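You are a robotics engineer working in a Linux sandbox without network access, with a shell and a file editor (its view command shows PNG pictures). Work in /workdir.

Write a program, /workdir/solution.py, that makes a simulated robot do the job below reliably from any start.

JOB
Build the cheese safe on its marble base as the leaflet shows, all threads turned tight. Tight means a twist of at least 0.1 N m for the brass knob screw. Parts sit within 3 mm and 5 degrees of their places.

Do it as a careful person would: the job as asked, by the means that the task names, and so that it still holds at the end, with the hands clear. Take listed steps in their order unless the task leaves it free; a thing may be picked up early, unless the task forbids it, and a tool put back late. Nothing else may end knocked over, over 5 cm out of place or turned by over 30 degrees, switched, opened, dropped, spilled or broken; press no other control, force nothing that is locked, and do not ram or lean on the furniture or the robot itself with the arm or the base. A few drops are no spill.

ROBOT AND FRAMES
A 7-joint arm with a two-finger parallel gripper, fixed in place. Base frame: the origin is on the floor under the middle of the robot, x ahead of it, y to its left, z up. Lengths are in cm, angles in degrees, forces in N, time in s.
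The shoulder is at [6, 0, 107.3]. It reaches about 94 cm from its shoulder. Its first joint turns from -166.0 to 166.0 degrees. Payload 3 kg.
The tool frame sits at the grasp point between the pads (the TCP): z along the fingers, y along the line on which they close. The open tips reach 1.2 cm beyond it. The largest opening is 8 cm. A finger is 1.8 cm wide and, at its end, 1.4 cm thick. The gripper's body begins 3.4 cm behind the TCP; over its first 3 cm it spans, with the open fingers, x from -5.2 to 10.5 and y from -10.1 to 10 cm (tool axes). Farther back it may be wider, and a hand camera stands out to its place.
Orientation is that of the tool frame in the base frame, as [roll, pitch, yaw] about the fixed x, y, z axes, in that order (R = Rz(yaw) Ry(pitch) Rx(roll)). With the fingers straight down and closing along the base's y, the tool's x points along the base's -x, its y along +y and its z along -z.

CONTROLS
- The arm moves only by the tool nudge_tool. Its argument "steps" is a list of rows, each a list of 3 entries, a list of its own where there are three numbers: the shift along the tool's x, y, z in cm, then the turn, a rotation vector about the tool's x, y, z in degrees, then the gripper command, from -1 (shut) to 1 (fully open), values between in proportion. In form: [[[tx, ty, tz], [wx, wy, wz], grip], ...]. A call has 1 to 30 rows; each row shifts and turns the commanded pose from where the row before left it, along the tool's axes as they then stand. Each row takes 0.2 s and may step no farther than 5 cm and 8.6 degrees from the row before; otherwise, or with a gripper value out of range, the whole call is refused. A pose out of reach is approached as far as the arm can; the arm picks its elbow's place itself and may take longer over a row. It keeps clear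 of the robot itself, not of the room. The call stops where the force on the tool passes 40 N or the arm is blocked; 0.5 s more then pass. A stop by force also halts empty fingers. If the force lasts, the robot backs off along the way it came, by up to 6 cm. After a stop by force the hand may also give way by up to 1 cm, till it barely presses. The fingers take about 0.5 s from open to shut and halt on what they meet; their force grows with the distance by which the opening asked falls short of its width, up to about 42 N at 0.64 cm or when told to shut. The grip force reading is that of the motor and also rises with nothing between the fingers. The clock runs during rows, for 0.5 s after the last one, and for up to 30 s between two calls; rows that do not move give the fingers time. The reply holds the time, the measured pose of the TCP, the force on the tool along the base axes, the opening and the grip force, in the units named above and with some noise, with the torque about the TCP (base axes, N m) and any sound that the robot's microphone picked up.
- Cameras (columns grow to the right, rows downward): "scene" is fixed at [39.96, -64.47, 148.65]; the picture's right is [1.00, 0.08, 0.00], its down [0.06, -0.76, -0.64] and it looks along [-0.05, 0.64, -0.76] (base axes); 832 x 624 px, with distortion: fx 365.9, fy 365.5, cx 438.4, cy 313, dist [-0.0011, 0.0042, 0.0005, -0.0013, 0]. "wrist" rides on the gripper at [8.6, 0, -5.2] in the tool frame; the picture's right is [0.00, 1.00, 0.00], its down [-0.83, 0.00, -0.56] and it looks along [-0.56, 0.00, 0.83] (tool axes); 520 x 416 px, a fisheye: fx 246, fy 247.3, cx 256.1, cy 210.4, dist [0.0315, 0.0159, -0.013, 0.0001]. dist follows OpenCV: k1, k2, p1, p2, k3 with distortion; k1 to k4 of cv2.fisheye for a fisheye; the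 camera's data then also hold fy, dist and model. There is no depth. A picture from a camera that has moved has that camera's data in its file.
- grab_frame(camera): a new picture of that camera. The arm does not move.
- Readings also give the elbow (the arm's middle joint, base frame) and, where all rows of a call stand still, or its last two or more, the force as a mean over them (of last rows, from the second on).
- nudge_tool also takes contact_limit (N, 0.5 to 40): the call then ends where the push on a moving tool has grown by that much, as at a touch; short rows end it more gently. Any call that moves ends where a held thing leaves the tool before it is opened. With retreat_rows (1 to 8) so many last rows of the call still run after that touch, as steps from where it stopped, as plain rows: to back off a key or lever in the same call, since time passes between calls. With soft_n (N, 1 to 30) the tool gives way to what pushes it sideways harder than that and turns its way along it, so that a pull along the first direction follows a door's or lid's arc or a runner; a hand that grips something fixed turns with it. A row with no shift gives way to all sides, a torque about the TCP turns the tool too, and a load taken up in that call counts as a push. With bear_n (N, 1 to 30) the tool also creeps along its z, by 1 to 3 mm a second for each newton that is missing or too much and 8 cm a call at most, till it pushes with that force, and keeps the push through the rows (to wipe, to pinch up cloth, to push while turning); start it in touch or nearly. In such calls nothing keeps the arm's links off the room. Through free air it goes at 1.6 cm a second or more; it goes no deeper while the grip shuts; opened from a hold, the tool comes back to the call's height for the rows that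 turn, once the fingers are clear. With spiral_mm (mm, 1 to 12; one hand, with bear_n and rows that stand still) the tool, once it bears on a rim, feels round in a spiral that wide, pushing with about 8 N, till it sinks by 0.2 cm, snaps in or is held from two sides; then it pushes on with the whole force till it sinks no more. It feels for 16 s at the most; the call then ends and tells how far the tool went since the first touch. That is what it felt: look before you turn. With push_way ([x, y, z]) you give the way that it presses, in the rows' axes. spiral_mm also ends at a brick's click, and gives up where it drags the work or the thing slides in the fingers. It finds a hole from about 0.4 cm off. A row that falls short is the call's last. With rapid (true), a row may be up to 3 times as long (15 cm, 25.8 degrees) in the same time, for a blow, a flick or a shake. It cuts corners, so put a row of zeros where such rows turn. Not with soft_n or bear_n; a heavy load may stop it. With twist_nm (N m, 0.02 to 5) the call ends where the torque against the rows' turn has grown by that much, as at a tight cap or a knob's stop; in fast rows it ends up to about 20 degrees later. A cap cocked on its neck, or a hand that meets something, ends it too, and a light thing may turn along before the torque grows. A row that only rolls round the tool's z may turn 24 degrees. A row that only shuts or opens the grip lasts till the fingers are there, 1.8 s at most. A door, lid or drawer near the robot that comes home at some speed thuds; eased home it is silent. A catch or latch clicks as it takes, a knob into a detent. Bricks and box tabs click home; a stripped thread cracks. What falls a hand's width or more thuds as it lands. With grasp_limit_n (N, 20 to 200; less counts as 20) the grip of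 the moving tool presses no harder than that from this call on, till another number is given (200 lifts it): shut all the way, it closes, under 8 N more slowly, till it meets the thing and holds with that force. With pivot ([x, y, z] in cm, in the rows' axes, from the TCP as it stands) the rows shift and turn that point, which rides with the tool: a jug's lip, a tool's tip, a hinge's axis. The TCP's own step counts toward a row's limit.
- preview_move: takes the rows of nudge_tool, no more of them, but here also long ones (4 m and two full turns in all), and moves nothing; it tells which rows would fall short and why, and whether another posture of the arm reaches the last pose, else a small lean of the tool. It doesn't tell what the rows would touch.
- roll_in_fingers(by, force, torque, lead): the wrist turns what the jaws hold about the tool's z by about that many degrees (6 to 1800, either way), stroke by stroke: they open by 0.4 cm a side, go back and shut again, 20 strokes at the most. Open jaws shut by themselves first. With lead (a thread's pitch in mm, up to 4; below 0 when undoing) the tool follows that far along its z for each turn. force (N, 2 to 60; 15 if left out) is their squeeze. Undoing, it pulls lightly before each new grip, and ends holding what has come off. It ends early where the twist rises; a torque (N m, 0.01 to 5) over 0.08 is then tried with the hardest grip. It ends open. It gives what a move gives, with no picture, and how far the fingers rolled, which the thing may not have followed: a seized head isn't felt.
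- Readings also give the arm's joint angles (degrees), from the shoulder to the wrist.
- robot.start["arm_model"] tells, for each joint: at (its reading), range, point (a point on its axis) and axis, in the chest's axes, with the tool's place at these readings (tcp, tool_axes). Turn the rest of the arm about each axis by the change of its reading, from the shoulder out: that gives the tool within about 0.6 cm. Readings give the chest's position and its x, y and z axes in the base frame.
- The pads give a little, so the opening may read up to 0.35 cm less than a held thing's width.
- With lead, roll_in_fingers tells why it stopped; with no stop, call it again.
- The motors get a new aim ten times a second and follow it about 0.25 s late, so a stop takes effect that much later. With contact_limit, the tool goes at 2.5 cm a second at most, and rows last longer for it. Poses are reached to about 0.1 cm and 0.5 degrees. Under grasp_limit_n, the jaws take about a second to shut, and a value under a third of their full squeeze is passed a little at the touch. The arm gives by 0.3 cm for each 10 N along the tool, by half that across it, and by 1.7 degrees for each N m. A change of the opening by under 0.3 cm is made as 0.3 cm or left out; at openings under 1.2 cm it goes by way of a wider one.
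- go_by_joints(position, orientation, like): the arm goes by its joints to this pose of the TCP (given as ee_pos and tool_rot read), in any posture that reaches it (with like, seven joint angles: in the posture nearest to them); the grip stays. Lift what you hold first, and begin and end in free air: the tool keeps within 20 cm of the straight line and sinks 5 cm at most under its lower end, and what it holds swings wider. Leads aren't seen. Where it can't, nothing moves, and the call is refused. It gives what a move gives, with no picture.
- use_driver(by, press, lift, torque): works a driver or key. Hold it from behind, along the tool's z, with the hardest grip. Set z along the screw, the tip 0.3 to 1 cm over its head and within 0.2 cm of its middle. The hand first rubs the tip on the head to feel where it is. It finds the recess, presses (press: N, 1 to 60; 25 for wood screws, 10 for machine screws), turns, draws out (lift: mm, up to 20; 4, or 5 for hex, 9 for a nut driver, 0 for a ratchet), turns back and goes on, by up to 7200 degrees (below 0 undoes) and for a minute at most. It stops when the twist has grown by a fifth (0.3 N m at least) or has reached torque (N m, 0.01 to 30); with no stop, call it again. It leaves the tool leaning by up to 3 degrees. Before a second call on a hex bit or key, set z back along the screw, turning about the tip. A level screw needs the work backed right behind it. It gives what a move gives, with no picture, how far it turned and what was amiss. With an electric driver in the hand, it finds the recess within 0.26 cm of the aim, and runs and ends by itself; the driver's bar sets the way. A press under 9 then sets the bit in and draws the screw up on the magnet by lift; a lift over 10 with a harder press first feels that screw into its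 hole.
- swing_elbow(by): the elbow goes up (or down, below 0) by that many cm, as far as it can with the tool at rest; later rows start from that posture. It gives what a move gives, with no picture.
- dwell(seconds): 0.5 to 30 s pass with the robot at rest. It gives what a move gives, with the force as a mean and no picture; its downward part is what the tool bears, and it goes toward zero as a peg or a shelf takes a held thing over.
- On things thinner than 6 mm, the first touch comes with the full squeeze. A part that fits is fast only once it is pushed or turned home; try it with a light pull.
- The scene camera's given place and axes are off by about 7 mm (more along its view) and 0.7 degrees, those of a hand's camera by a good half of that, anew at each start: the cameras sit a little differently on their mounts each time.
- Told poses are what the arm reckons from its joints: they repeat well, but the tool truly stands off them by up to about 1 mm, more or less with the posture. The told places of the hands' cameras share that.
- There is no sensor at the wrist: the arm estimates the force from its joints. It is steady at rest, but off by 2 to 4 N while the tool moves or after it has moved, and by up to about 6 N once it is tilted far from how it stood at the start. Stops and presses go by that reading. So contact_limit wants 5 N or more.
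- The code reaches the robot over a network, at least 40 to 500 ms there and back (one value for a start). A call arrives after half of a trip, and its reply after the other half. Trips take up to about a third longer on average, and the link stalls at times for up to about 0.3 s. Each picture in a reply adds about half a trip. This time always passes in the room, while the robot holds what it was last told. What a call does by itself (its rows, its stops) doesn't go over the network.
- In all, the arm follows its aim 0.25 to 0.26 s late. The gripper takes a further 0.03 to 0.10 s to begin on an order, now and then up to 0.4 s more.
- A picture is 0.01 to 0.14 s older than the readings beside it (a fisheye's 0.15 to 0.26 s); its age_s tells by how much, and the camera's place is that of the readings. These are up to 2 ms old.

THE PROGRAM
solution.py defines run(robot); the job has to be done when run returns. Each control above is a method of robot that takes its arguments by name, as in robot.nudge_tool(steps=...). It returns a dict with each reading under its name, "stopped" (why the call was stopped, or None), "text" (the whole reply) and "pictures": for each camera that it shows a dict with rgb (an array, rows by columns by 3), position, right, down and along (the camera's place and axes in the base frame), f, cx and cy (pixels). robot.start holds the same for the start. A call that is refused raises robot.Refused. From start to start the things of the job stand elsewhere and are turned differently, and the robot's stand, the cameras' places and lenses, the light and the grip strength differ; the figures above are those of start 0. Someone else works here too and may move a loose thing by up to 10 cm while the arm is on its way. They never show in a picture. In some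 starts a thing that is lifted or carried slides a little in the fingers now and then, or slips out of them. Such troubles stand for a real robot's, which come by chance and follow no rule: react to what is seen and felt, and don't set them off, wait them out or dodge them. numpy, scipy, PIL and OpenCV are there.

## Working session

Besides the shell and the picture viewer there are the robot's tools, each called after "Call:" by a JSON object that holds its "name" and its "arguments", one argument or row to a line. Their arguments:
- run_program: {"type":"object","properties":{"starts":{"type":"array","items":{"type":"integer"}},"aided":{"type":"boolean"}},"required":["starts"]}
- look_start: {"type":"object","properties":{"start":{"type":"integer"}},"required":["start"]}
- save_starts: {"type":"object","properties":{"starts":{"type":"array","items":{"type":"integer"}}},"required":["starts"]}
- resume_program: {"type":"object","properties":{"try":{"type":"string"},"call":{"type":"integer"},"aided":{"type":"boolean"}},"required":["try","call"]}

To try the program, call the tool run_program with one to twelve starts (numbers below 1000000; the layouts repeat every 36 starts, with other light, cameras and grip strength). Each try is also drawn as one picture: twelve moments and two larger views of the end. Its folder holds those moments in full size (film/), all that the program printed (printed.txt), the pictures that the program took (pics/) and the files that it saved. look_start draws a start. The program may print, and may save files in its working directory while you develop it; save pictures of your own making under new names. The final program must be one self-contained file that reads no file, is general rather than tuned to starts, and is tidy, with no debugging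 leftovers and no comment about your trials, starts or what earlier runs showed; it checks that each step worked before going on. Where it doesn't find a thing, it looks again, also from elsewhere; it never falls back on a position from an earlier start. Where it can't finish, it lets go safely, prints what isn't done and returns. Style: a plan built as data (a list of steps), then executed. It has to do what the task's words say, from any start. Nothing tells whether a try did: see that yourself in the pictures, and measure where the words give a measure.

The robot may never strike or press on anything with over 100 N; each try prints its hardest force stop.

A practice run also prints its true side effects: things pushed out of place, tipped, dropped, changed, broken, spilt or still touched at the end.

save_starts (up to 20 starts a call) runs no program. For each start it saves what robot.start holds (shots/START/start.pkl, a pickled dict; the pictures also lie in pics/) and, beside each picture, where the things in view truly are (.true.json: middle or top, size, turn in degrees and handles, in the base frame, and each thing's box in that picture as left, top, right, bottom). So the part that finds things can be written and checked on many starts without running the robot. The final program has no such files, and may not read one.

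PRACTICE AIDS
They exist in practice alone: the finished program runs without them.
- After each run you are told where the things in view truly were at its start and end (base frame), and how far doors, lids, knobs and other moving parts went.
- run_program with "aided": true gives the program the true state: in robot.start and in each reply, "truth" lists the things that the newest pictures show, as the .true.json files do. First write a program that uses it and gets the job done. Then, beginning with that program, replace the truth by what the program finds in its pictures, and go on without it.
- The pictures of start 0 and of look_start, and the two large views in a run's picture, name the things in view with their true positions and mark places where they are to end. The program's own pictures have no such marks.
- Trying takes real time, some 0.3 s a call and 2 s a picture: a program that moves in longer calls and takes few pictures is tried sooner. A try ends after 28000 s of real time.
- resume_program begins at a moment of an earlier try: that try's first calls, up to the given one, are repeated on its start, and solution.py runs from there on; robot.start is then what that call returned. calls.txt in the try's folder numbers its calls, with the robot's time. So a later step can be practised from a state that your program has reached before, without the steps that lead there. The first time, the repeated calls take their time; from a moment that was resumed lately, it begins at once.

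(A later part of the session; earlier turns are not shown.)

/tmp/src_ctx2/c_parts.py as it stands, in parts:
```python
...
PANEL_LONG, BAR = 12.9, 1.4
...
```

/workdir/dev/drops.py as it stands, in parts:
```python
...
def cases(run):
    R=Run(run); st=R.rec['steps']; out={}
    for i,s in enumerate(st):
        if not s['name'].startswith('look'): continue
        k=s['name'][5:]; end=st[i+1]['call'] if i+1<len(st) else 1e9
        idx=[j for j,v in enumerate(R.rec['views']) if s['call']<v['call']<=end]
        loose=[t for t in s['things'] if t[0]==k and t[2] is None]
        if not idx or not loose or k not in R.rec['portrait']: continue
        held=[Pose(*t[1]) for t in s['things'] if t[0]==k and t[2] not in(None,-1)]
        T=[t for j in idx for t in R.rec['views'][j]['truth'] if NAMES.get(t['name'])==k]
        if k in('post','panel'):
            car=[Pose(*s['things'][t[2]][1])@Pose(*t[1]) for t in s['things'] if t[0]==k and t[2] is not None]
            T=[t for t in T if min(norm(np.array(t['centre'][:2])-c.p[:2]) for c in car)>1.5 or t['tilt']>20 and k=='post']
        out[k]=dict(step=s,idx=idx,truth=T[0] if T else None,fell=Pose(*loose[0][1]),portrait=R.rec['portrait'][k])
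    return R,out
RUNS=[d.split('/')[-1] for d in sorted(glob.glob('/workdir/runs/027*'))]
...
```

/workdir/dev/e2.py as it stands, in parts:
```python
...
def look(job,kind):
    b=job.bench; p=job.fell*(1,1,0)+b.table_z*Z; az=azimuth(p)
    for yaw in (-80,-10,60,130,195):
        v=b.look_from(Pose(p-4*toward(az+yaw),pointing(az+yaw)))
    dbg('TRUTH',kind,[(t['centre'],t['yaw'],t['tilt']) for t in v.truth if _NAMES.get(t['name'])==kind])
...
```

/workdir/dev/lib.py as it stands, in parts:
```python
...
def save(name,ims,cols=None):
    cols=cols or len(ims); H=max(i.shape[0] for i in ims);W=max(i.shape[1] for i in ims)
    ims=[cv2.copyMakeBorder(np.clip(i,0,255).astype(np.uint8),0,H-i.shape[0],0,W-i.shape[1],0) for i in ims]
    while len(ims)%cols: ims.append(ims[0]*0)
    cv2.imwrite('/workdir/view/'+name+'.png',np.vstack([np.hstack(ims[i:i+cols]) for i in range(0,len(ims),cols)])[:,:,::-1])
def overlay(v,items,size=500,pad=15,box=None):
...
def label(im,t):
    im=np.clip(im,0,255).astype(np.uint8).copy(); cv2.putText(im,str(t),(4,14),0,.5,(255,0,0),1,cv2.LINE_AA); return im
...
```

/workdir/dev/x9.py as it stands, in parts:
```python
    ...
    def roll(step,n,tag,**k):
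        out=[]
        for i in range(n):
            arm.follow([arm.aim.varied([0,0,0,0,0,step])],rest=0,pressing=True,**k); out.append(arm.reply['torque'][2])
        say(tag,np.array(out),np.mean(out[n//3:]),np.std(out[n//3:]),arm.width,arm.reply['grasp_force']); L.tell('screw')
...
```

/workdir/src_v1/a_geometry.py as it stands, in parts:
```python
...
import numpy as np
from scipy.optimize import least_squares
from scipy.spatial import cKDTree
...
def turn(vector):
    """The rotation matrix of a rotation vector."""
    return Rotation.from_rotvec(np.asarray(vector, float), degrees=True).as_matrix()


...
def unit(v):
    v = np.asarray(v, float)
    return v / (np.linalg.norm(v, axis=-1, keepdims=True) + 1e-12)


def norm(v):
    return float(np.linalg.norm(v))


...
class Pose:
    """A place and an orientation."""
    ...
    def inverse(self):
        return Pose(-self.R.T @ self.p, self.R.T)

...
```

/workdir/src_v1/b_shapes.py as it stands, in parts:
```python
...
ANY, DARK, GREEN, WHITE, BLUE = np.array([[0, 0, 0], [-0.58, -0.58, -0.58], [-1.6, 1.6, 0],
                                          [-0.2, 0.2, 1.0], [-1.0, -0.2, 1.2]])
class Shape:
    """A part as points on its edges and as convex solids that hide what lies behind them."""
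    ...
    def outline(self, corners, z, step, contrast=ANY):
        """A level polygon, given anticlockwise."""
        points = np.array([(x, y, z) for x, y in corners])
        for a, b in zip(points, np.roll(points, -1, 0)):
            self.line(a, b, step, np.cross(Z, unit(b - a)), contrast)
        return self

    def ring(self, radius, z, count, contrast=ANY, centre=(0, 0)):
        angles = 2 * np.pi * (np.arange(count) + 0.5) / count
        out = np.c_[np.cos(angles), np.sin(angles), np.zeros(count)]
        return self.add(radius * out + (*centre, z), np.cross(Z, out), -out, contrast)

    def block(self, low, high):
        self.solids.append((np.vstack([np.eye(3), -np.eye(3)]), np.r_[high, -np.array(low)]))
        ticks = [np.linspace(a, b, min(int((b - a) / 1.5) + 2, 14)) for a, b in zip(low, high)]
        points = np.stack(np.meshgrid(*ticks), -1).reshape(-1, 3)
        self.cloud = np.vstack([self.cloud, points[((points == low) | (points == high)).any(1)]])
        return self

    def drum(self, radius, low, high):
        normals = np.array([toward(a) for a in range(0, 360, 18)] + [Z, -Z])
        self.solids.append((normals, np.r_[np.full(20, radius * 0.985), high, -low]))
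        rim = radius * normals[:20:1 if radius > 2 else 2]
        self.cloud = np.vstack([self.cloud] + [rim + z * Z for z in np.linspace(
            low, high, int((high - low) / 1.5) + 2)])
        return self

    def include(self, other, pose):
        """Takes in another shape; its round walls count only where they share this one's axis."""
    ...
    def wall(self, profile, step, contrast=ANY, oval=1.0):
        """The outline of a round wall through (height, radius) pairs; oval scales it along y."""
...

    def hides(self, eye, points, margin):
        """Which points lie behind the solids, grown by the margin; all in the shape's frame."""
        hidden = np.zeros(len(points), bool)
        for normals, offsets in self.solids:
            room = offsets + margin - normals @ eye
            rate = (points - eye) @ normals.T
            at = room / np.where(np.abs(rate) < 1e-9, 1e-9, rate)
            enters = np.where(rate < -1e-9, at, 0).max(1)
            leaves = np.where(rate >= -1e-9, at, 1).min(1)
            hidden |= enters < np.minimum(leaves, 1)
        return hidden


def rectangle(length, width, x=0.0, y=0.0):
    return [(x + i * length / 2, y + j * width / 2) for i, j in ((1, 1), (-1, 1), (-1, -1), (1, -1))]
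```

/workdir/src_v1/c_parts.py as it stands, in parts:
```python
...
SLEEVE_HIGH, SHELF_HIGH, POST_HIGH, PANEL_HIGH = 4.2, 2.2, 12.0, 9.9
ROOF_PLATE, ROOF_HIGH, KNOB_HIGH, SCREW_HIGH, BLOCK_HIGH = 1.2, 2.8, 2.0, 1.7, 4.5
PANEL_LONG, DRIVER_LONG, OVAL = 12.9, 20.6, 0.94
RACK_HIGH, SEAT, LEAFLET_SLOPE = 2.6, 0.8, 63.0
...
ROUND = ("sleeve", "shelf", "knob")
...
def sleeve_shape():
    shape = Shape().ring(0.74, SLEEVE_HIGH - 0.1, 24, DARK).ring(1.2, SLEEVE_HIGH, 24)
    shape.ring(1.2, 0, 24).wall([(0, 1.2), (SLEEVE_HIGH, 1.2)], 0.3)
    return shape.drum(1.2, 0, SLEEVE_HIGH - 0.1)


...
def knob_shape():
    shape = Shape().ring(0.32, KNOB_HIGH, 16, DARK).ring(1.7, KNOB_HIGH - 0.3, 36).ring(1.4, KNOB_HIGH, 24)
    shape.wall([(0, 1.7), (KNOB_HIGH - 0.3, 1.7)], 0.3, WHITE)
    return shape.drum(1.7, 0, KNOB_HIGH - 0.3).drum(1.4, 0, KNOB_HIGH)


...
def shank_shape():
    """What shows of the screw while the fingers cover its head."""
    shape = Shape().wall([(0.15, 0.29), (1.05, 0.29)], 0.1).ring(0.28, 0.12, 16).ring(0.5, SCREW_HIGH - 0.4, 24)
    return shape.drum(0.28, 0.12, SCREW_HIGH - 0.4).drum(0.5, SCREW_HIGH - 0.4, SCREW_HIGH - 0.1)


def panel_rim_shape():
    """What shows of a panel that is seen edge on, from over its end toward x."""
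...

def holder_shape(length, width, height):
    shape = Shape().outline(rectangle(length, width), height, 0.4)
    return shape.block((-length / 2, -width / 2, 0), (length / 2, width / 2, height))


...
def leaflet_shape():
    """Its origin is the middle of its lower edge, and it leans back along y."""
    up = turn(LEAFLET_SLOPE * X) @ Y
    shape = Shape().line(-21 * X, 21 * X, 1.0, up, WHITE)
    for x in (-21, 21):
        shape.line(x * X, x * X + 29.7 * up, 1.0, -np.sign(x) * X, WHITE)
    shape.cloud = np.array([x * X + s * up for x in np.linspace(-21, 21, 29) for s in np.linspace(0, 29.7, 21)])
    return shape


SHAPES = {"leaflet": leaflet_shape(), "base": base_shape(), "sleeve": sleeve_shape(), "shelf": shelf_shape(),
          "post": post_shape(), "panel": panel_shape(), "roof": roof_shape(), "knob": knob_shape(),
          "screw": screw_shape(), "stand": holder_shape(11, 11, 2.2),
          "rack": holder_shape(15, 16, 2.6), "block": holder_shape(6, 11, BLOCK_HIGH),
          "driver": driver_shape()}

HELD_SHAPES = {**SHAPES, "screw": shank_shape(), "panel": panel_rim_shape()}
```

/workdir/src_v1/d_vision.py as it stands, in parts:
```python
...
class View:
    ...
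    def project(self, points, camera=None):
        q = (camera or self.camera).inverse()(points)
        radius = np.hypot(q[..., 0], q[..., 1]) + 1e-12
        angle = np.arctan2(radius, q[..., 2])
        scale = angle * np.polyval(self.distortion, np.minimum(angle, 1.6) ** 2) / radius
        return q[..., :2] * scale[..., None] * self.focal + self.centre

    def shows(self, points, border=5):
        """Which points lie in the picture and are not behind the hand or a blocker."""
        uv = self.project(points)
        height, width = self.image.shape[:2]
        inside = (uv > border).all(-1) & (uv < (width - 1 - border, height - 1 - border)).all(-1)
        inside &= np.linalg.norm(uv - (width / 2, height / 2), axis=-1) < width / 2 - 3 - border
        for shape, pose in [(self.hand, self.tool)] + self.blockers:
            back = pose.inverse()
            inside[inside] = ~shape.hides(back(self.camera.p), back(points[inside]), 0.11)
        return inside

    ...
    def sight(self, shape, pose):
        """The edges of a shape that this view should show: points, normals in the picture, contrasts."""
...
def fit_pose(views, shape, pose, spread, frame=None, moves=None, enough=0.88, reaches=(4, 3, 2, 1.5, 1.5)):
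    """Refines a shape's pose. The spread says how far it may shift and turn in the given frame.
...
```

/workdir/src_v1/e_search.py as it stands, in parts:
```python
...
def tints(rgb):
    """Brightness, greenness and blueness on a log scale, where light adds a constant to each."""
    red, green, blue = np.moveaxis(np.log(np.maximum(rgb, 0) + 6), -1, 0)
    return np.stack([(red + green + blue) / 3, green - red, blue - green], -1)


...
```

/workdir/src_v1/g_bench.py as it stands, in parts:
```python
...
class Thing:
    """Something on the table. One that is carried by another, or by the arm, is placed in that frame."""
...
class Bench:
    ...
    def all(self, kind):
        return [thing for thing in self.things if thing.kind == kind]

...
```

View /workdir/view/drops.png

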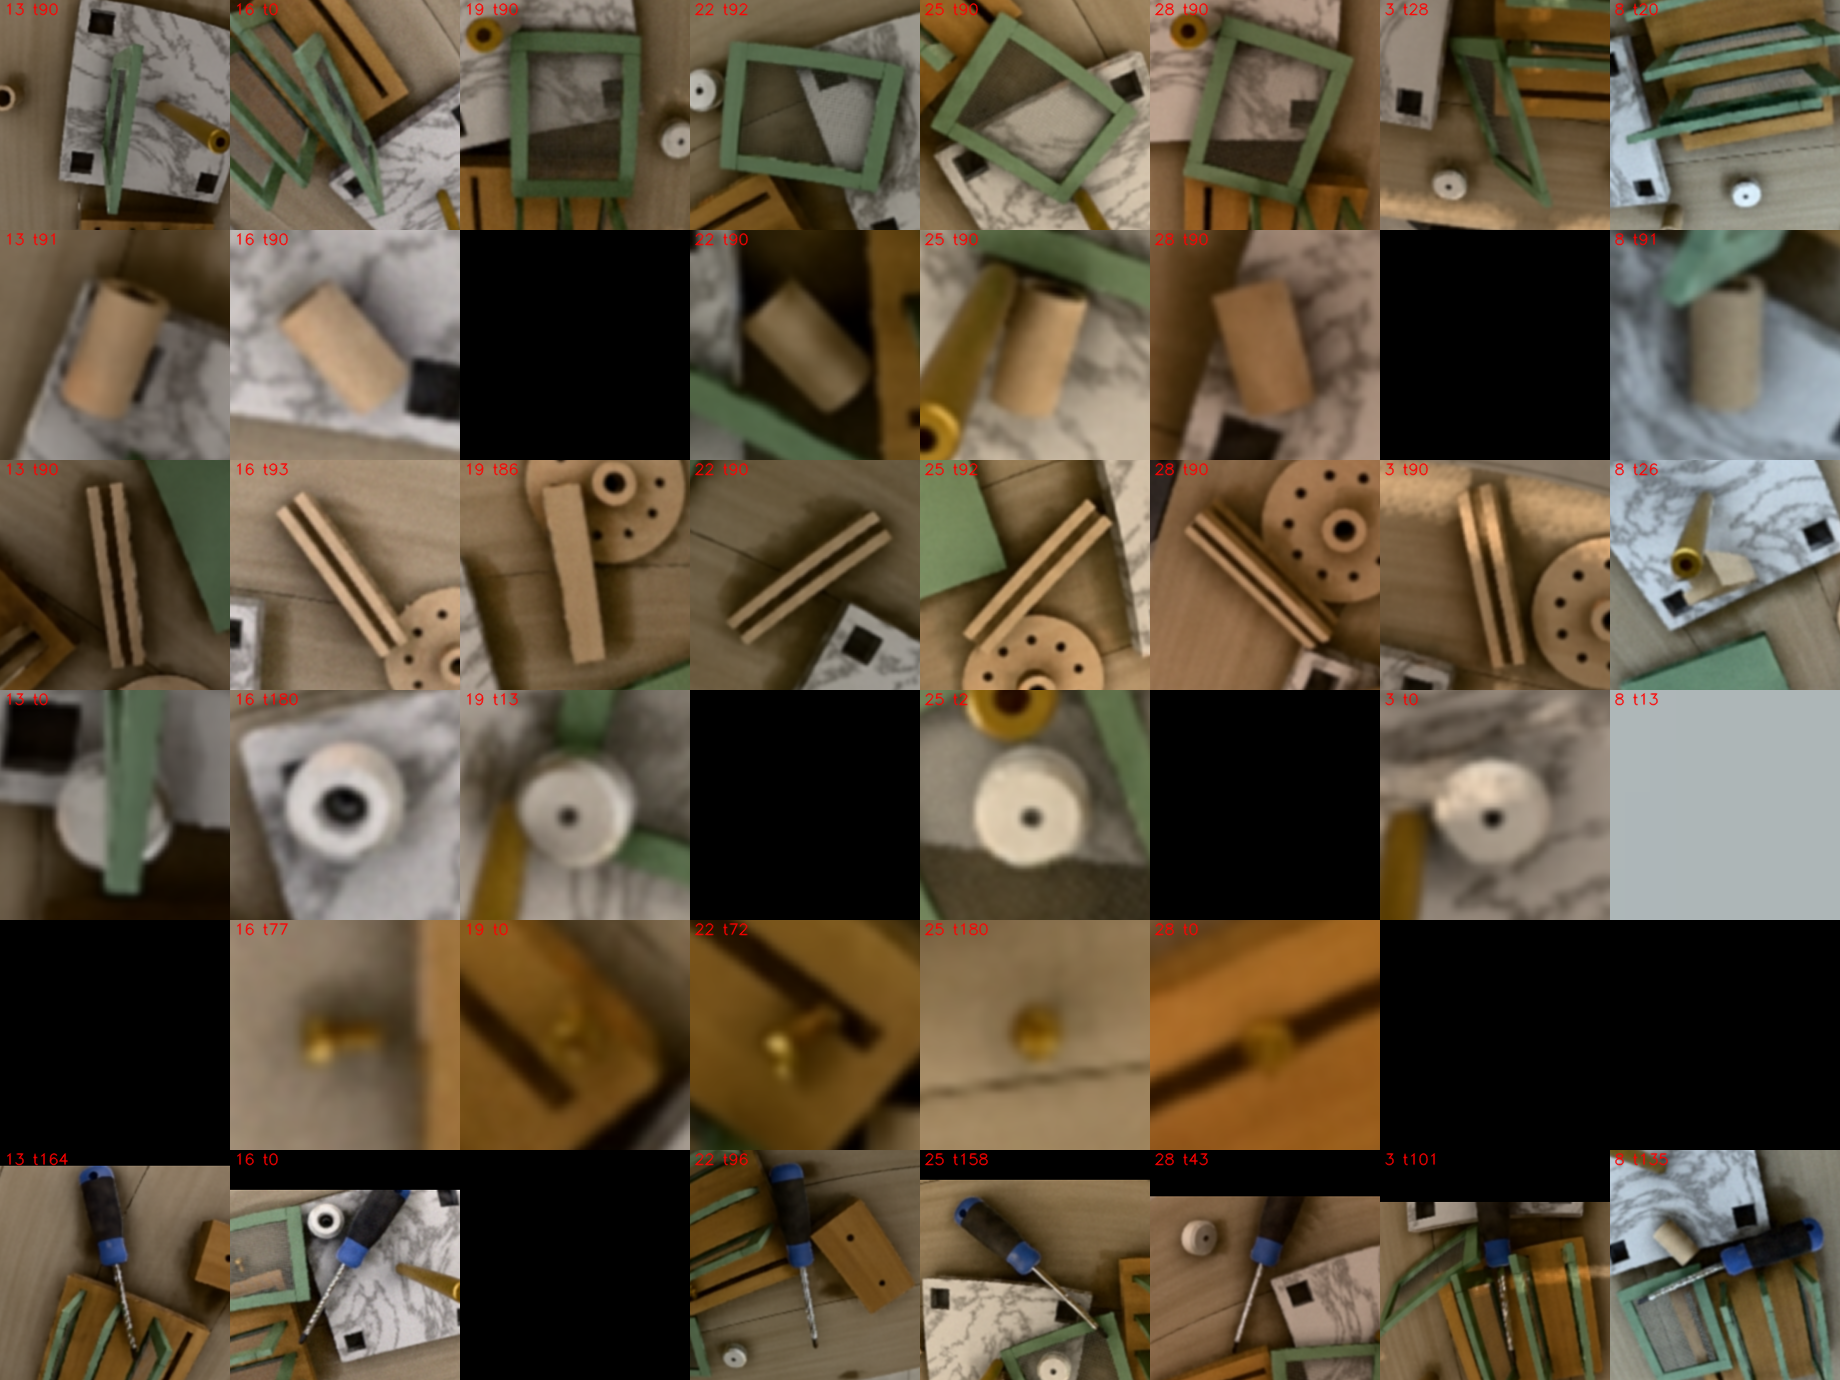

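```bash
cd /workdir; python3 - <<'E'
import re
def sub(f,a,b,n=1):
    s=open(f).read(); assert s.count(a)>=1,(f,a); open(f,'w').write(s.replace(a,b,n))
sub('src/a_geometry.py','from scipy.optimize','from scipy import ndimage\nfrom scipy.optimize')
s=open('src/b_shapes.py').read()
i=s.index('    def hides('); j=s.index('def rectangle')
s=s[:i]+'''    def entries(self, eye, points, margin):
        """At what share of the way to each point a ray enters the solids, grown by the margin; 1 if never."""
        first = np.ones(len(points))
        for normals, offsets in self.solids:
            room = offsets + margin - normals @ eye
            rate = (points - eye) @ normals.T
            at = room / np.where(np.abs(rate) < 1e-9, 1e-9, rate)
            enters = np.where(rate < -1e-9, at, 0).max(1)
            leaves = np.where(rate >= -1e-9, at, 1).min(1)
            first = np.where(enters < leaves, np.minimum(first, enters), first)
        return first

    def hides(self, eye, points, margin):
        return self.entries(eye, points, margin) < 1

    def depths(self, points):
        """About how far inside the solids the points are; below zero outside."""
        return np.max([(offsets - points @ normals.T).min(1) for normals, offsets in self.solids], 0)

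    @property
    def middle(self):
        return (self.cloud.min(0) + self.cloud.max(0)) / 2


'''+s[j:]
open('src/b_shapes.py','w').write(s)
f='src/c_parts.py'
sub(f,'''    shape.ring(1.2, 0, 24).wall([(0, 1.2), (SLEEVE_HIGH, 1.2)], 0.3)
    return shape.drum(1.2, 0, SLEEVE_HIGH - 0.1)''','''    shape.ring(0.74, 0, 24, DARK).ring(1.2, 0, 24).wall([(0, 1.2), (SLEEVE_HIGH, 1.2)], 0.3)
    return shape.drum(1.2, 0, SLEEVE_HIGH - 0.1)''')
sub(f,'''    shape.wall([(0, 1.7), (KNOB_HIGH - 0.3, 1.7)], 0.3, WHITE)
''','''    shape.ring(0.75, 0, 24, DARK).ring(1.68, 0, 24).wall([(0, 1.7), (KNOB_HIGH - 0.3, 1.7)], 0.3, WHITE)
''')
sub(f,'def holder_shape','''def panel_frame_shape():
    """A panel's four bars, from any side."""
    shape, flat = Shape(), Pose(PANEL_HIGH / 2 * Z, turn(90 * X))
    for z in (-0.3, 0.3):
        shape.outline(rectangle(PANEL_LONG, PANEL_HIGH), z, 0.9, GREEN)
        shape.outline(rectangle(PANEL_LONG - 2 * BAR, PANEL_HIGH - 2 * BAR)[::-1], z, 0.9, GREEN)
    half = np.array([PANEL_LONG / 2, PANEL_HIGH / 2, 0.3])
    for axis in (X, Y):
        inset = (2 * half - BAR) * axis
        shape.block(-half + inset, half).block(-half, half - inset)
    return Shape().include(shape, flat)


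def whole_screw_shape():
    return shank_shape().ring(0.5, SCREW_HIGH - 0.1, 20)


def holder_shape''')
sub(f,'PANEL_LONG, DRIVER_LONG, OVAL = 12.9, 20.6, 0.94','PANEL_LONG, BAR, DRIVER_LONG, OVAL = 12.9, 1.4, 20.6, 0.94')
sub(f,'''    shape.cloud = np.array([x * X + s * up for x in np.linspace(-21, 21, 29) for s in np.linspace(0, 29.7, 21)])
    return shape''','''    return shape.include(Shape().block((-21, 0, -0.2), (21, 29.7, 0)), Pose(R=turn(LEAFLET_SLOPE * X)))''')
sub(f,'"panel": panel_rim_shape()}','"panel": panel_rim_shape()}\nFALLEN_SHAPES = {**SHAPES, "screw": whole_screw_shape(), "panel": panel_frame_shape()}')
sub('src/b_shapes.py','min(int((b - a) / 1.5) + 2, 14)','min(int((b - a) / 1.5) + 2, 21)')
sub('src/d_vision.py','''    def shows(self, points, border=5):
        """Which points lie in the picture and are not behind the hand or a blocker."""
        uv = self.project(points)
        height, width = self.image.shape[:2]
        inside = (uv > border).all(-1) & (uv < (width - 1 - border, height - 1 - border)).all(-1)
        inside &= np.linalg.norm(uv - (width / 2, height / 2), axis=-1) < width / 2 - 3 - border
''','''    def rays(self, uv):
        """The directions in which pixels look."""
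        flat, angles = (uv - self.centre) / self.focal, np.linspace(0, 1.6, 200)
        angle = np.interp(np.linalg.norm(flat, axis=1), angles * np.polyval(self.distortion, angles ** 2), angles)
        return np.c_[unit(flat) * np.sin(angle)[:, None], np.cos(angle)] @ self.camera.R.T

    def frames(self, uv):
        """Which pixels lie well inside the picture and its round field."""
        half = np.array(self.image.shape[1::-1]) / 2
        return (np.abs(uv - half) < half - 6).all(-1) & (np.linalg.norm(uv - half, axis=-1) < half[0] - 8)

    def shows(self, points):
        """Which points lie in the picture and are not behind the hand or a blocker."""
        inside = self.frames(self.project(points))
''')
E
cat > src/e_tracing.py <<'E'

# ------------------------------------------------------------------------------ fallen parts

BINS, BIN_LOW, BIN_SIZE = (16, 64, 80), np.array([1.8, -0.8, -1.2]), np.array([0.25, 0.025, 0.03])
FLIPPED = [np.eye(3), turn(180 * X)]
# The turns about its middle after which a part fills about the same space.
LOOKALIKES = {"post": [turn(a * Z) for a in range(0, 360, 45)], "driver": [turn(a * Z) for a in (0, 45, 90, 135)],
              "panel": [np.eye(3), turn(90 * Y)], "sleeve": [np.eye(3)],
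              "roof": [turn(a * Z) @ flip for a in (0, 45) for flip in FLIPPED]}


def colour_bins(view):
    at = ((tints(cv2.GaussianBlur(view.image, (0, 0), 0.7)) - BIN_LOW) / BIN_SIZE).astype(int)
    return np.ravel_multi_index(np.moveaxis(at, -1, 0), BINS, mode="clip")


def palette(bins, spread):
    """How common each colour is among the given ones, with some spread in brightness."""
    counts = np.bincount(bins, minlength=np.prod(BINS)).reshape(BINS) / max(len(bins), 1)
    return ndimage.gaussian_filter(counts.astype(np.float32), (spread, 0.8, 0.8)).ravel()


def render(view, items, margin):
    """For each pixel, the distance to the nearest of the (shape, pose) items and its index; -1 for none."""
    height, width = view.image.shape[:2]
    uv = np.stack(np.meshgrid(np.arange(0.5, width, 2), np.arange(0.5, height, 2)), -1).reshape(-1, 2)
    rays, eye, far = view.rays(uv), view.camera.p, 200.0
    distances, indices = np.where(view.frames(uv), far, 0), np.full(len(uv), -1)
    for index, (shape, pose) in enumerate(items + [(view.hand, view.tool)]):
        back, offset = pose.inverse(), pose(shape.middle) - eye
        beyond = norm(offset) ** 2 - (norm(np.ptp(shape.cloud, axis=0)) / 2 + margin) ** 2
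        near = np.flatnonzero((rays @ offset > np.sqrt(max(beyond, 0))) | (beyond < 0))
        hit = far * shape.entries(back(eye), back(eye + far * rays[near]), margin)
        nearer = hit < distances[near]
        distances[near[nearer]], indices[near[nearer]] = hit[nearer], index
    return [np.kron(a.reshape(height // 2, -1), np.ones((2, 2), a.dtype))
            for a in (distances.astype(np.float32), indices.astype(np.int8))]


class Clues:
    """Where pictures show a part's colours in place of the things that are known to be there."""

    def __init__(self, views, scene, colours):
        self.views = views
        self.distances, indices = zip(*(render(view, scene, 0.2) for view in views))
        indices, bins = np.array(indices), np.array([colour_bins(view) for view in views], np.int32)
        self.signs = np.zeros(bins.shape, np.float32)
        for index in np.unique(indices):
            where = indices == index
            usual = palette(bins[where], 0.7)
            self.signs[where] = ((colours - usual) / (colours + usual + 2e-4))[bins[where]]

    def at(self, points):
        """From -1 to 1, how much the pictures speak for the part being at each point."""
        total, count = -0.3, 0.7
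        for view, distances, signs in zip(self.views, self.distances, self.signs):
            u, v = np.moveaxis(np.clip(view.project(points) + 0.5, 0, np.array(signs.shape[::-1]) - 1).astype(int), -1, 0)
            shown = np.linalg.norm(points - view.camera.p, axis=-1) < distances[v, u] + 0.6
            total, count = total + shown * signs[v, u], count + shown
        return total / count

    def spots(self, low, high, thick, count):
        """The likeliest places in a box for something of that thickness."""
        ticks = [np.arange(a, b, min(thick / 2, 0.9)) for a, b in zip(low, high)]
        level = np.stack(np.meshgrid(*ticks[:2], [0.0], indexing="ij"), -1)[:, :, 0]
        score = ndimage.uniform_filter(np.stack([np.float32(self.at(level + z * Z)) for z in ticks[2]], -1), 2)
        for _ in range(count):
            at = np.unravel_index(score.argmax(), score.shape)
            spot = np.array([t[i] for t, i in zip(ticks, at)])
            score[np.linalg.norm((level - spot)[..., :2], axis=-1) < 3] = -1
            yield spot

    def settle(self, shape, spot):
        """Breeds poses of a shape around a spot toward the one that covers the clues best."""
        rng, size = np.random.default_rng(0), np.ptp(shape.cloud, axis=0)
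        points = (rng.random((20000, 3)) - 0.5) * (size + 2)
        depths = shape.depths(points + shape.middle)
        gap = min(0.9, 0.4 * size.max())
        inside, outside = points[depths > 0][:50], points[(depths < -gap / 2) & (depths > -gap)][:40]
        weights = np.r_[np.full(len(inside), 1 / len(inside)), np.full(len(outside), -0.6 / len(outside))]
        R = Rotation.random(1500, rng).as_matrix()
        p = spot - np.einsum("nij,nj->ni", R, rng.choice(inside, len(R)))
        for scale in np.geomspace(1, 0.12, 14):
            scores = self.at(np.vstack([inside, outside]) @ R.transpose(0, 2, 1) + p[:, None]) @ weights
            best = np.argsort(-scores)[:40]
            found = Pose(p[best[0]], R[best[0]]) @ Pose(-shape.middle)
            jolts = rng.normal(size=(8 * len(best), 6)) * scale * (np.arange(8 * len(best)) >= len(best))[:, None]
            p = np.tile(p[best], (8, 1)) + jolts[:, :3] * (0.15 + 0.04 * size.max())
            R = turn(jolts[:, 3:] * 90 / (3 + size.max())) @ np.tile(R[best], (8, 1, 1))
        return scores.max(), found


def fit_fallen(views, kind, pose, **options):
    shape = FALLEN_SHAPES[kind]
    tips = min(8.0, 40 / np.ptp(shape.cloud, axis=0).max())
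    spin = 0 if kind in ROUND + ("screw",) else 6
    return fit_pose(views, shape, pose, (0.3, 0.3, 0.3, tips, tips, spin), pose @ Pose(shape.middle), **options)


def fit_lookalikes(views, kind, pose):
    """Of the poses that fill about the same space, the one whose edges fit best."""
    middle = Pose(FALLEN_SHAPES[kind].middle)
    return max((fit_fallen(views, kind, pose @ middle @ Pose(R=R) @ middle.inverse())
                for R in LOOKALIKES.get(kind, FLIPPED)), key=lambda fit: fit.quality)
E
cat > dev/t_find.py <<'E'
exec(open('/workdir/dev/drops.py').read())
import time
def bench_of(st):
    T=[Thing(k,Pose(*p)) for k,p,_ in st['things']]
    for t,(_,_,c) in zip(T,st['things']): t.carrier=None if c is None or c<0 else T[c]
    return T
def table_shape(z,top):
    s=Shape(); top=np.array(top); n=unit(np.c_[(np.roll(top,-1,0)-top)[:,::-1]*(1,-1),np.zeros(len(top))])
    return Shape().block((-60,-60,-5),(160,160,z-0.2))
ims=[]; kinds=sys.argv[1].split(',')
for r in RUNS:
    R,C=cases(r); known={}
    for k,c in C.items():
        if not c['truth'] or c['truth']['centre'][2]<70: continue
        t0=time.time(); st=c['step']; tz=st['table'][0]; dropped=list(C)[:list(C).index(k)+1]
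        if k not in kinds: continue
        T=[t for t in bench_of(st) if not (t.carrier is None and t.kind in dropped)]
        V=[R.view(j) for j in c['idx']]; i,p,Rm=c['portrait']; sh=FALLEN_SHAPES[k]
        bins=[]
        for j in (i-1,i):
            v=R.view(j); items=[(sh,Pose(p,Rm))]+[(t.shape,t.pose) for t in T]
            bins.append(colour_bins(v)[render(v,items,-0.08)[1]==0])
        col=palette(np.concatenate(bins),1.3)
        scene=[(t.shape,t.pose) for t in T]
        cl=Clues(V,scene+[(table_shape(tz,st['table'][2]),Pose())],col); t1=time.time()
        f=c['fell'].p; res=[]
        for v in V: v.blockers=scene
        for spot in cl.spots((f[0]-25,f[1]-25,tz+.3),(f[0]+25,f[1]+25,tz+16),np.ptp(sh.cloud,axis=0).min() if k!='panel' else 1.4,3):
            res.append(cl.settle(sh,spot))
        sc,pose=max(res,key=lambda e:e[0]); t2=time.time()
        fit=fit_lookalikes(V,k,pose)
        print(r[4:],k,'npx',sum(map(len,bins)),'scores',[round(float(e[0]),2) for e in res],'q%.2f n%d'%(fit.quality,fit.count),'err0 %.2f'%norm(pose(sh.middle)-c['truth']['centre']),'err',(fit.pose(sh.middle)-c['truth']['centre']).round(1),'tilt %.0f/%d'%(fit.pose.lean,c['truth']['tilt']),'t %.1f %.1f %.1f'%(t1-t0,t2-t1,time.time()-t2))
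        v=max(V,key=lambda v:len(v.sight(sh,fit.pose)[0]))
        ims+=[label(overlay(v,[(sh,fit.pose)],230),r[9:])]
        if '-s' in sys.argv: ims+=[cv2.resize(np.dstack([cl.signs[V.index(v)]*127+128]*3),(230,230))]
save('found',ims,8)
E
python3 dev/t_find.py post,sleeve,panel
```

```text
start13 panel npx 2760 scores [0.58, 0.26, 0.61] q0.46 n585 err0 0.18 err [ 0.1 -0.1 -0. ] tilt 90/90 t 1.3 1.4 0.3
start13 sleeve npx 2588 scores [0.76, 0.51, 0.45] q0.73 n428 err0 0.31 err [ 0.1 -0.1 -0.1] tilt 90/91 t 1.3 1.2 0.1
start13 post npx 5048 scores [0.53, 0.59, 0.48] q0.45 n586 err0 18.60 err [ 10.6 -15.2   1. ] tilt 69/90 t 1.2 1.2 1.1
start16 panel npx 2932 scores [0.49, 0.57, 0.6] q0.44 n515 err0 0.20 err [-0.1 -0.   0. ] tilt 180/0 t 1.3 1.4 0.2
start16 sleeve npx 3008 scores [1.05, 0.42, 0.38] q0.80 n431 err0 0.30 err [-0.1  0.1 -0. ] tilt 91/90 t 1.3 0.9 0.1
start16 post npx 6024 scores [0.6, 0.5, 0.5] q0.55 n436 err0 19.11 err [16.9 -8.5  2.4] tilt 123/93 t 1.3 1.2 0.9
start19 panel npx 4204 scores [0.42, 0.4, 0.43] q0.67 n605 err0 0.58 err [ 0.  -0.1 -0.1] tilt 90/90 t 1.4 1.4 0.3
start19 post npx 6312 scores [0.39, 0.4, 0.44] q0.43 n397 err0 34.51 err [27.5 21.  -0.9] tilt 90/86 t 1.4 1.3 0.9
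start22 panel npx 2592 scores [0.74, 0.81, 0.82] q0.72 n599 err0 0.16 err [ 0.1  0.1 -0. ] tilt 88/92 t 1.2 1.0 0.1
start22 sleeve npx 2860 scores [0.63, 0.58, 0.62] q0.37 n319 err0 1.72 err [ 1.   1.4 -0.5] tilt 76/90 t 0.9 0.8 0.1
start22 post npx 5624 scores [0.39, 0.31, 0.26] q0.33 n377 err0 24.23 err [-6.5 19.8 12.3] tilt 55/90 t 1.0 1.0 0.5
start25 panel npx 2544 scores [0.83, 0.44, 0.84] q0.75 n521 err0 0.18 err [-0.1 -0.  -0.1] tilt 89/90 t 1.0 1.0 0.2
start25 sleeve npx 2800 scores [0.77, 0.51, 0.55] q0.79 n407 err0 0.14 err [-0. -0. -0.] tilt 91/90 t 1.0 0.9 0.1
start25 post npx 5460 scores [0.52, 0.47, 0.34] q0.46 n532 err0 15.81 err [  9.4 -12.3   2.5] tilt 122/92 t 1.0 0.8 0.5
start28 panel npx 2496 scores [0.54, 0.45, 0.55] q0.71 n504 err0 0.51 err [-0.  -0.1 -0. ] tilt 89/90 t 1.1 1.2 0.1
start28 sleeve npx 2664 scores [0.9, 0.63, 0.49] q0.78 n436 err0 0.32 err [-0.  0.  0.] tilt 91/90 t 0.8 0.8 0.1
start28 post npx 5332 scores [0.55, 0.46, 0.59] q0.40 n797 err0 20.30 err [-6.5 19.2 -1. ] tilt 93/90 t 1.1 0.8 0.6
start3 panel npx 2432 scores [0.54, 0.5, 0.48] q0.50 n570 err0 0.34 err [ 0.1 -0.   0. ] tilt 28/28 t 0.9 0.8 0.2
start3 post npx 5464 scores [0.49, 0.34, 0.47] q0.39 n632 err0 3.49 err [-2.  -2.9  0.5] tilt 124/90 t 1.0 1.0 0.7
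start8 panel npx 2748 scores [0.26, 0.48, 0.53] q0.57 n500 err0 0.36 err [ 0.  -0.1 -0. ] tilt 20/20 t 0.9 0.9 0.1
start8 sleeve npx 2868 scores [0.9, 0.52, 0.53] q0.78 n399 err0 0.50 err [ 0.1 -0.1 -0.1] tilt 90/91 t 0.9 0.9 0.1
start8 post npx 5616 scores [0.34, 0.4, 0.26] q0.50 n395 err0 33.92 err [ 23.7 -23.9  -1. ] tilt 58/26 t 1.2 1.2 0.8
```

```bash
cd /workdir; sed -i 's/if .-s. in sys.argv: ims+=.*/if "-s" in sys.argv: ims[-1:]=[cv2.resize(V[2].image,(390,312)),cv2.resize(np.dstack([cl.signs[2]*127+128]*3),(390,312))]/; s/^save(.found.,ims,8)/save("found",ims,4 if "-s" in sys.argv else 8)/' dev/t_find.py; python3 dev/t_find.py post -s >/dev/null
```

```text
(no output)
```

View /workdir/view/found.png

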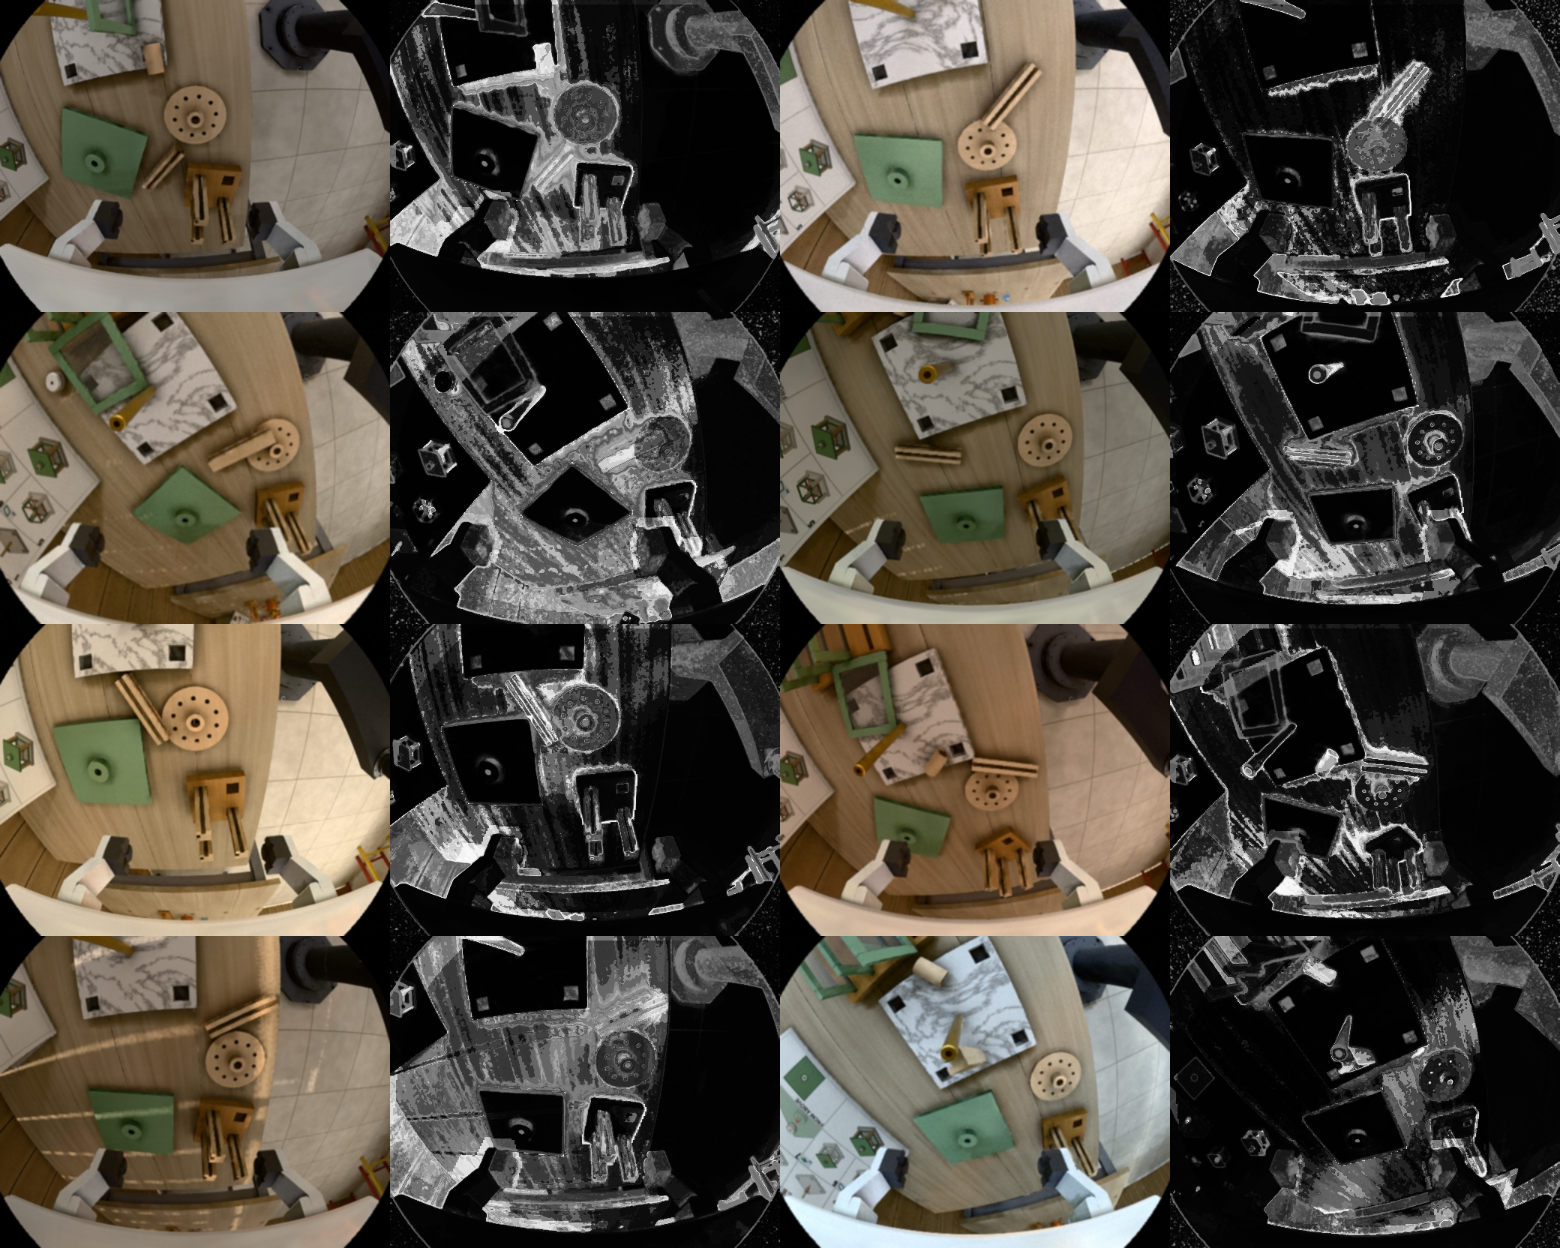

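```bash
cd /workdir; python3 - <<'E'
exec(open('/workdir/dev/sub.py','w').write('''def sub(f,a,b,n=1):
    f=f if '/' in f else __import__('glob').glob('/workdir/src/'+f+'*')[0]
    s=open(f).read(); assert s.count(a)>=1,(f,a); open(f,'w').write(s.replace(a,b,n))
def between(f,a,b,new):
    f=f if '/' in f else __import__('glob').glob('/workdir/src/'+f+'*')[0]
    s=open(f).read(); i=s.index(a); j=s.index(b,i) if b else len(s); open(f,'w').write(s[:i]+new+s[j:])
''') and open('/workdir/dev/sub.py').read())
sub('dev/t_find.py',"    return Shape().block((-60,-60,-5),(160,160,z-0.2))","""    n*=np.sign((n[:,:2]*(top-top.mean(0))).sum(1))[:,None]; s.solids=[(np.vstack([n,Z,-Z]),np.r_[(n[:,:2]*top).sum(1),z-.2,-z+3])]; s.cloud=np.c_[top,np.full(len(top),z)]
    return s""")
sub('dev/t_find.py',"col=palette(np.concatenate(bins),1.3)","bins=np.concatenate(bins); bins=np.sort(bins)[int(len(bins)*float(sys.argv[2])):] if k in('post','sleeve','shelf') else bins; col=palette(bins,float(sys.argv[3])); bins=[bins]")
sub('e_tr','-0.6 / len','-OUT / len')
sub('e_tr','FLIPPED =','OUT=0.9\nFLIPPED =')
E
python3 dev/t_find.py post 0.7 1.0 -s | cut -c1-120
```

```text
start13 post npx 1515 scores [0.56, 0.49, 0.6] q0.79 n851 err0 0.45 err [ 0.2 -0.1 -0. ] tilt 90/90 t 1.0 0.9 0.6
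start16 post npx 1808 scores [0.78, 0.78, 0.65] q0.53 n657 err0 18.15 err [16.2 -7.7  3.6] tilt 125/93 t 1.0 0.8 0.8
start19 post npx 1894 scores [0.71, 0.7, 0.45] q0.63 n608 err0 0.88 err [-0.2  0.1  0. ] tilt 94/86 t 1.0 0.9 0.7
start22 post npx 1688 scores [0.55, 0.53, 0.39] q0.32 n231 err0 24.31 err [-5.  20.2 12.8] tilt 70/90 t 1.1 0.8 0.4
start25 post npx 1639 scores [0.66, 0.62, 0.46] q0.48 n541 err0 15.42 err [  8.7 -12.1   2.7] tilt 121/92 t 1.0 0.9 0.7
start28 post npx 1600 scores [0.62, 0.52, 0.51] q0.39 n570 err0 13.89 err [12.6  5.5  0.7] tilt 60/90 t 1.2 1.1 0.8
start3 post npx 1640 scores [0.58, 0.57, 0.56] q0.51 n313 err0 41.86 err [ 3.4 39.8 12.7] tilt 106/90 t 1.2 1.1 0.6
start8 post npx 1685 scores [0.63, 0.52, 0.52] q0.48 n562 err0 13.90 err [ 8.9 -9.4 -4.7] tilt 50/26 t 1.2 1.1 0.8
```

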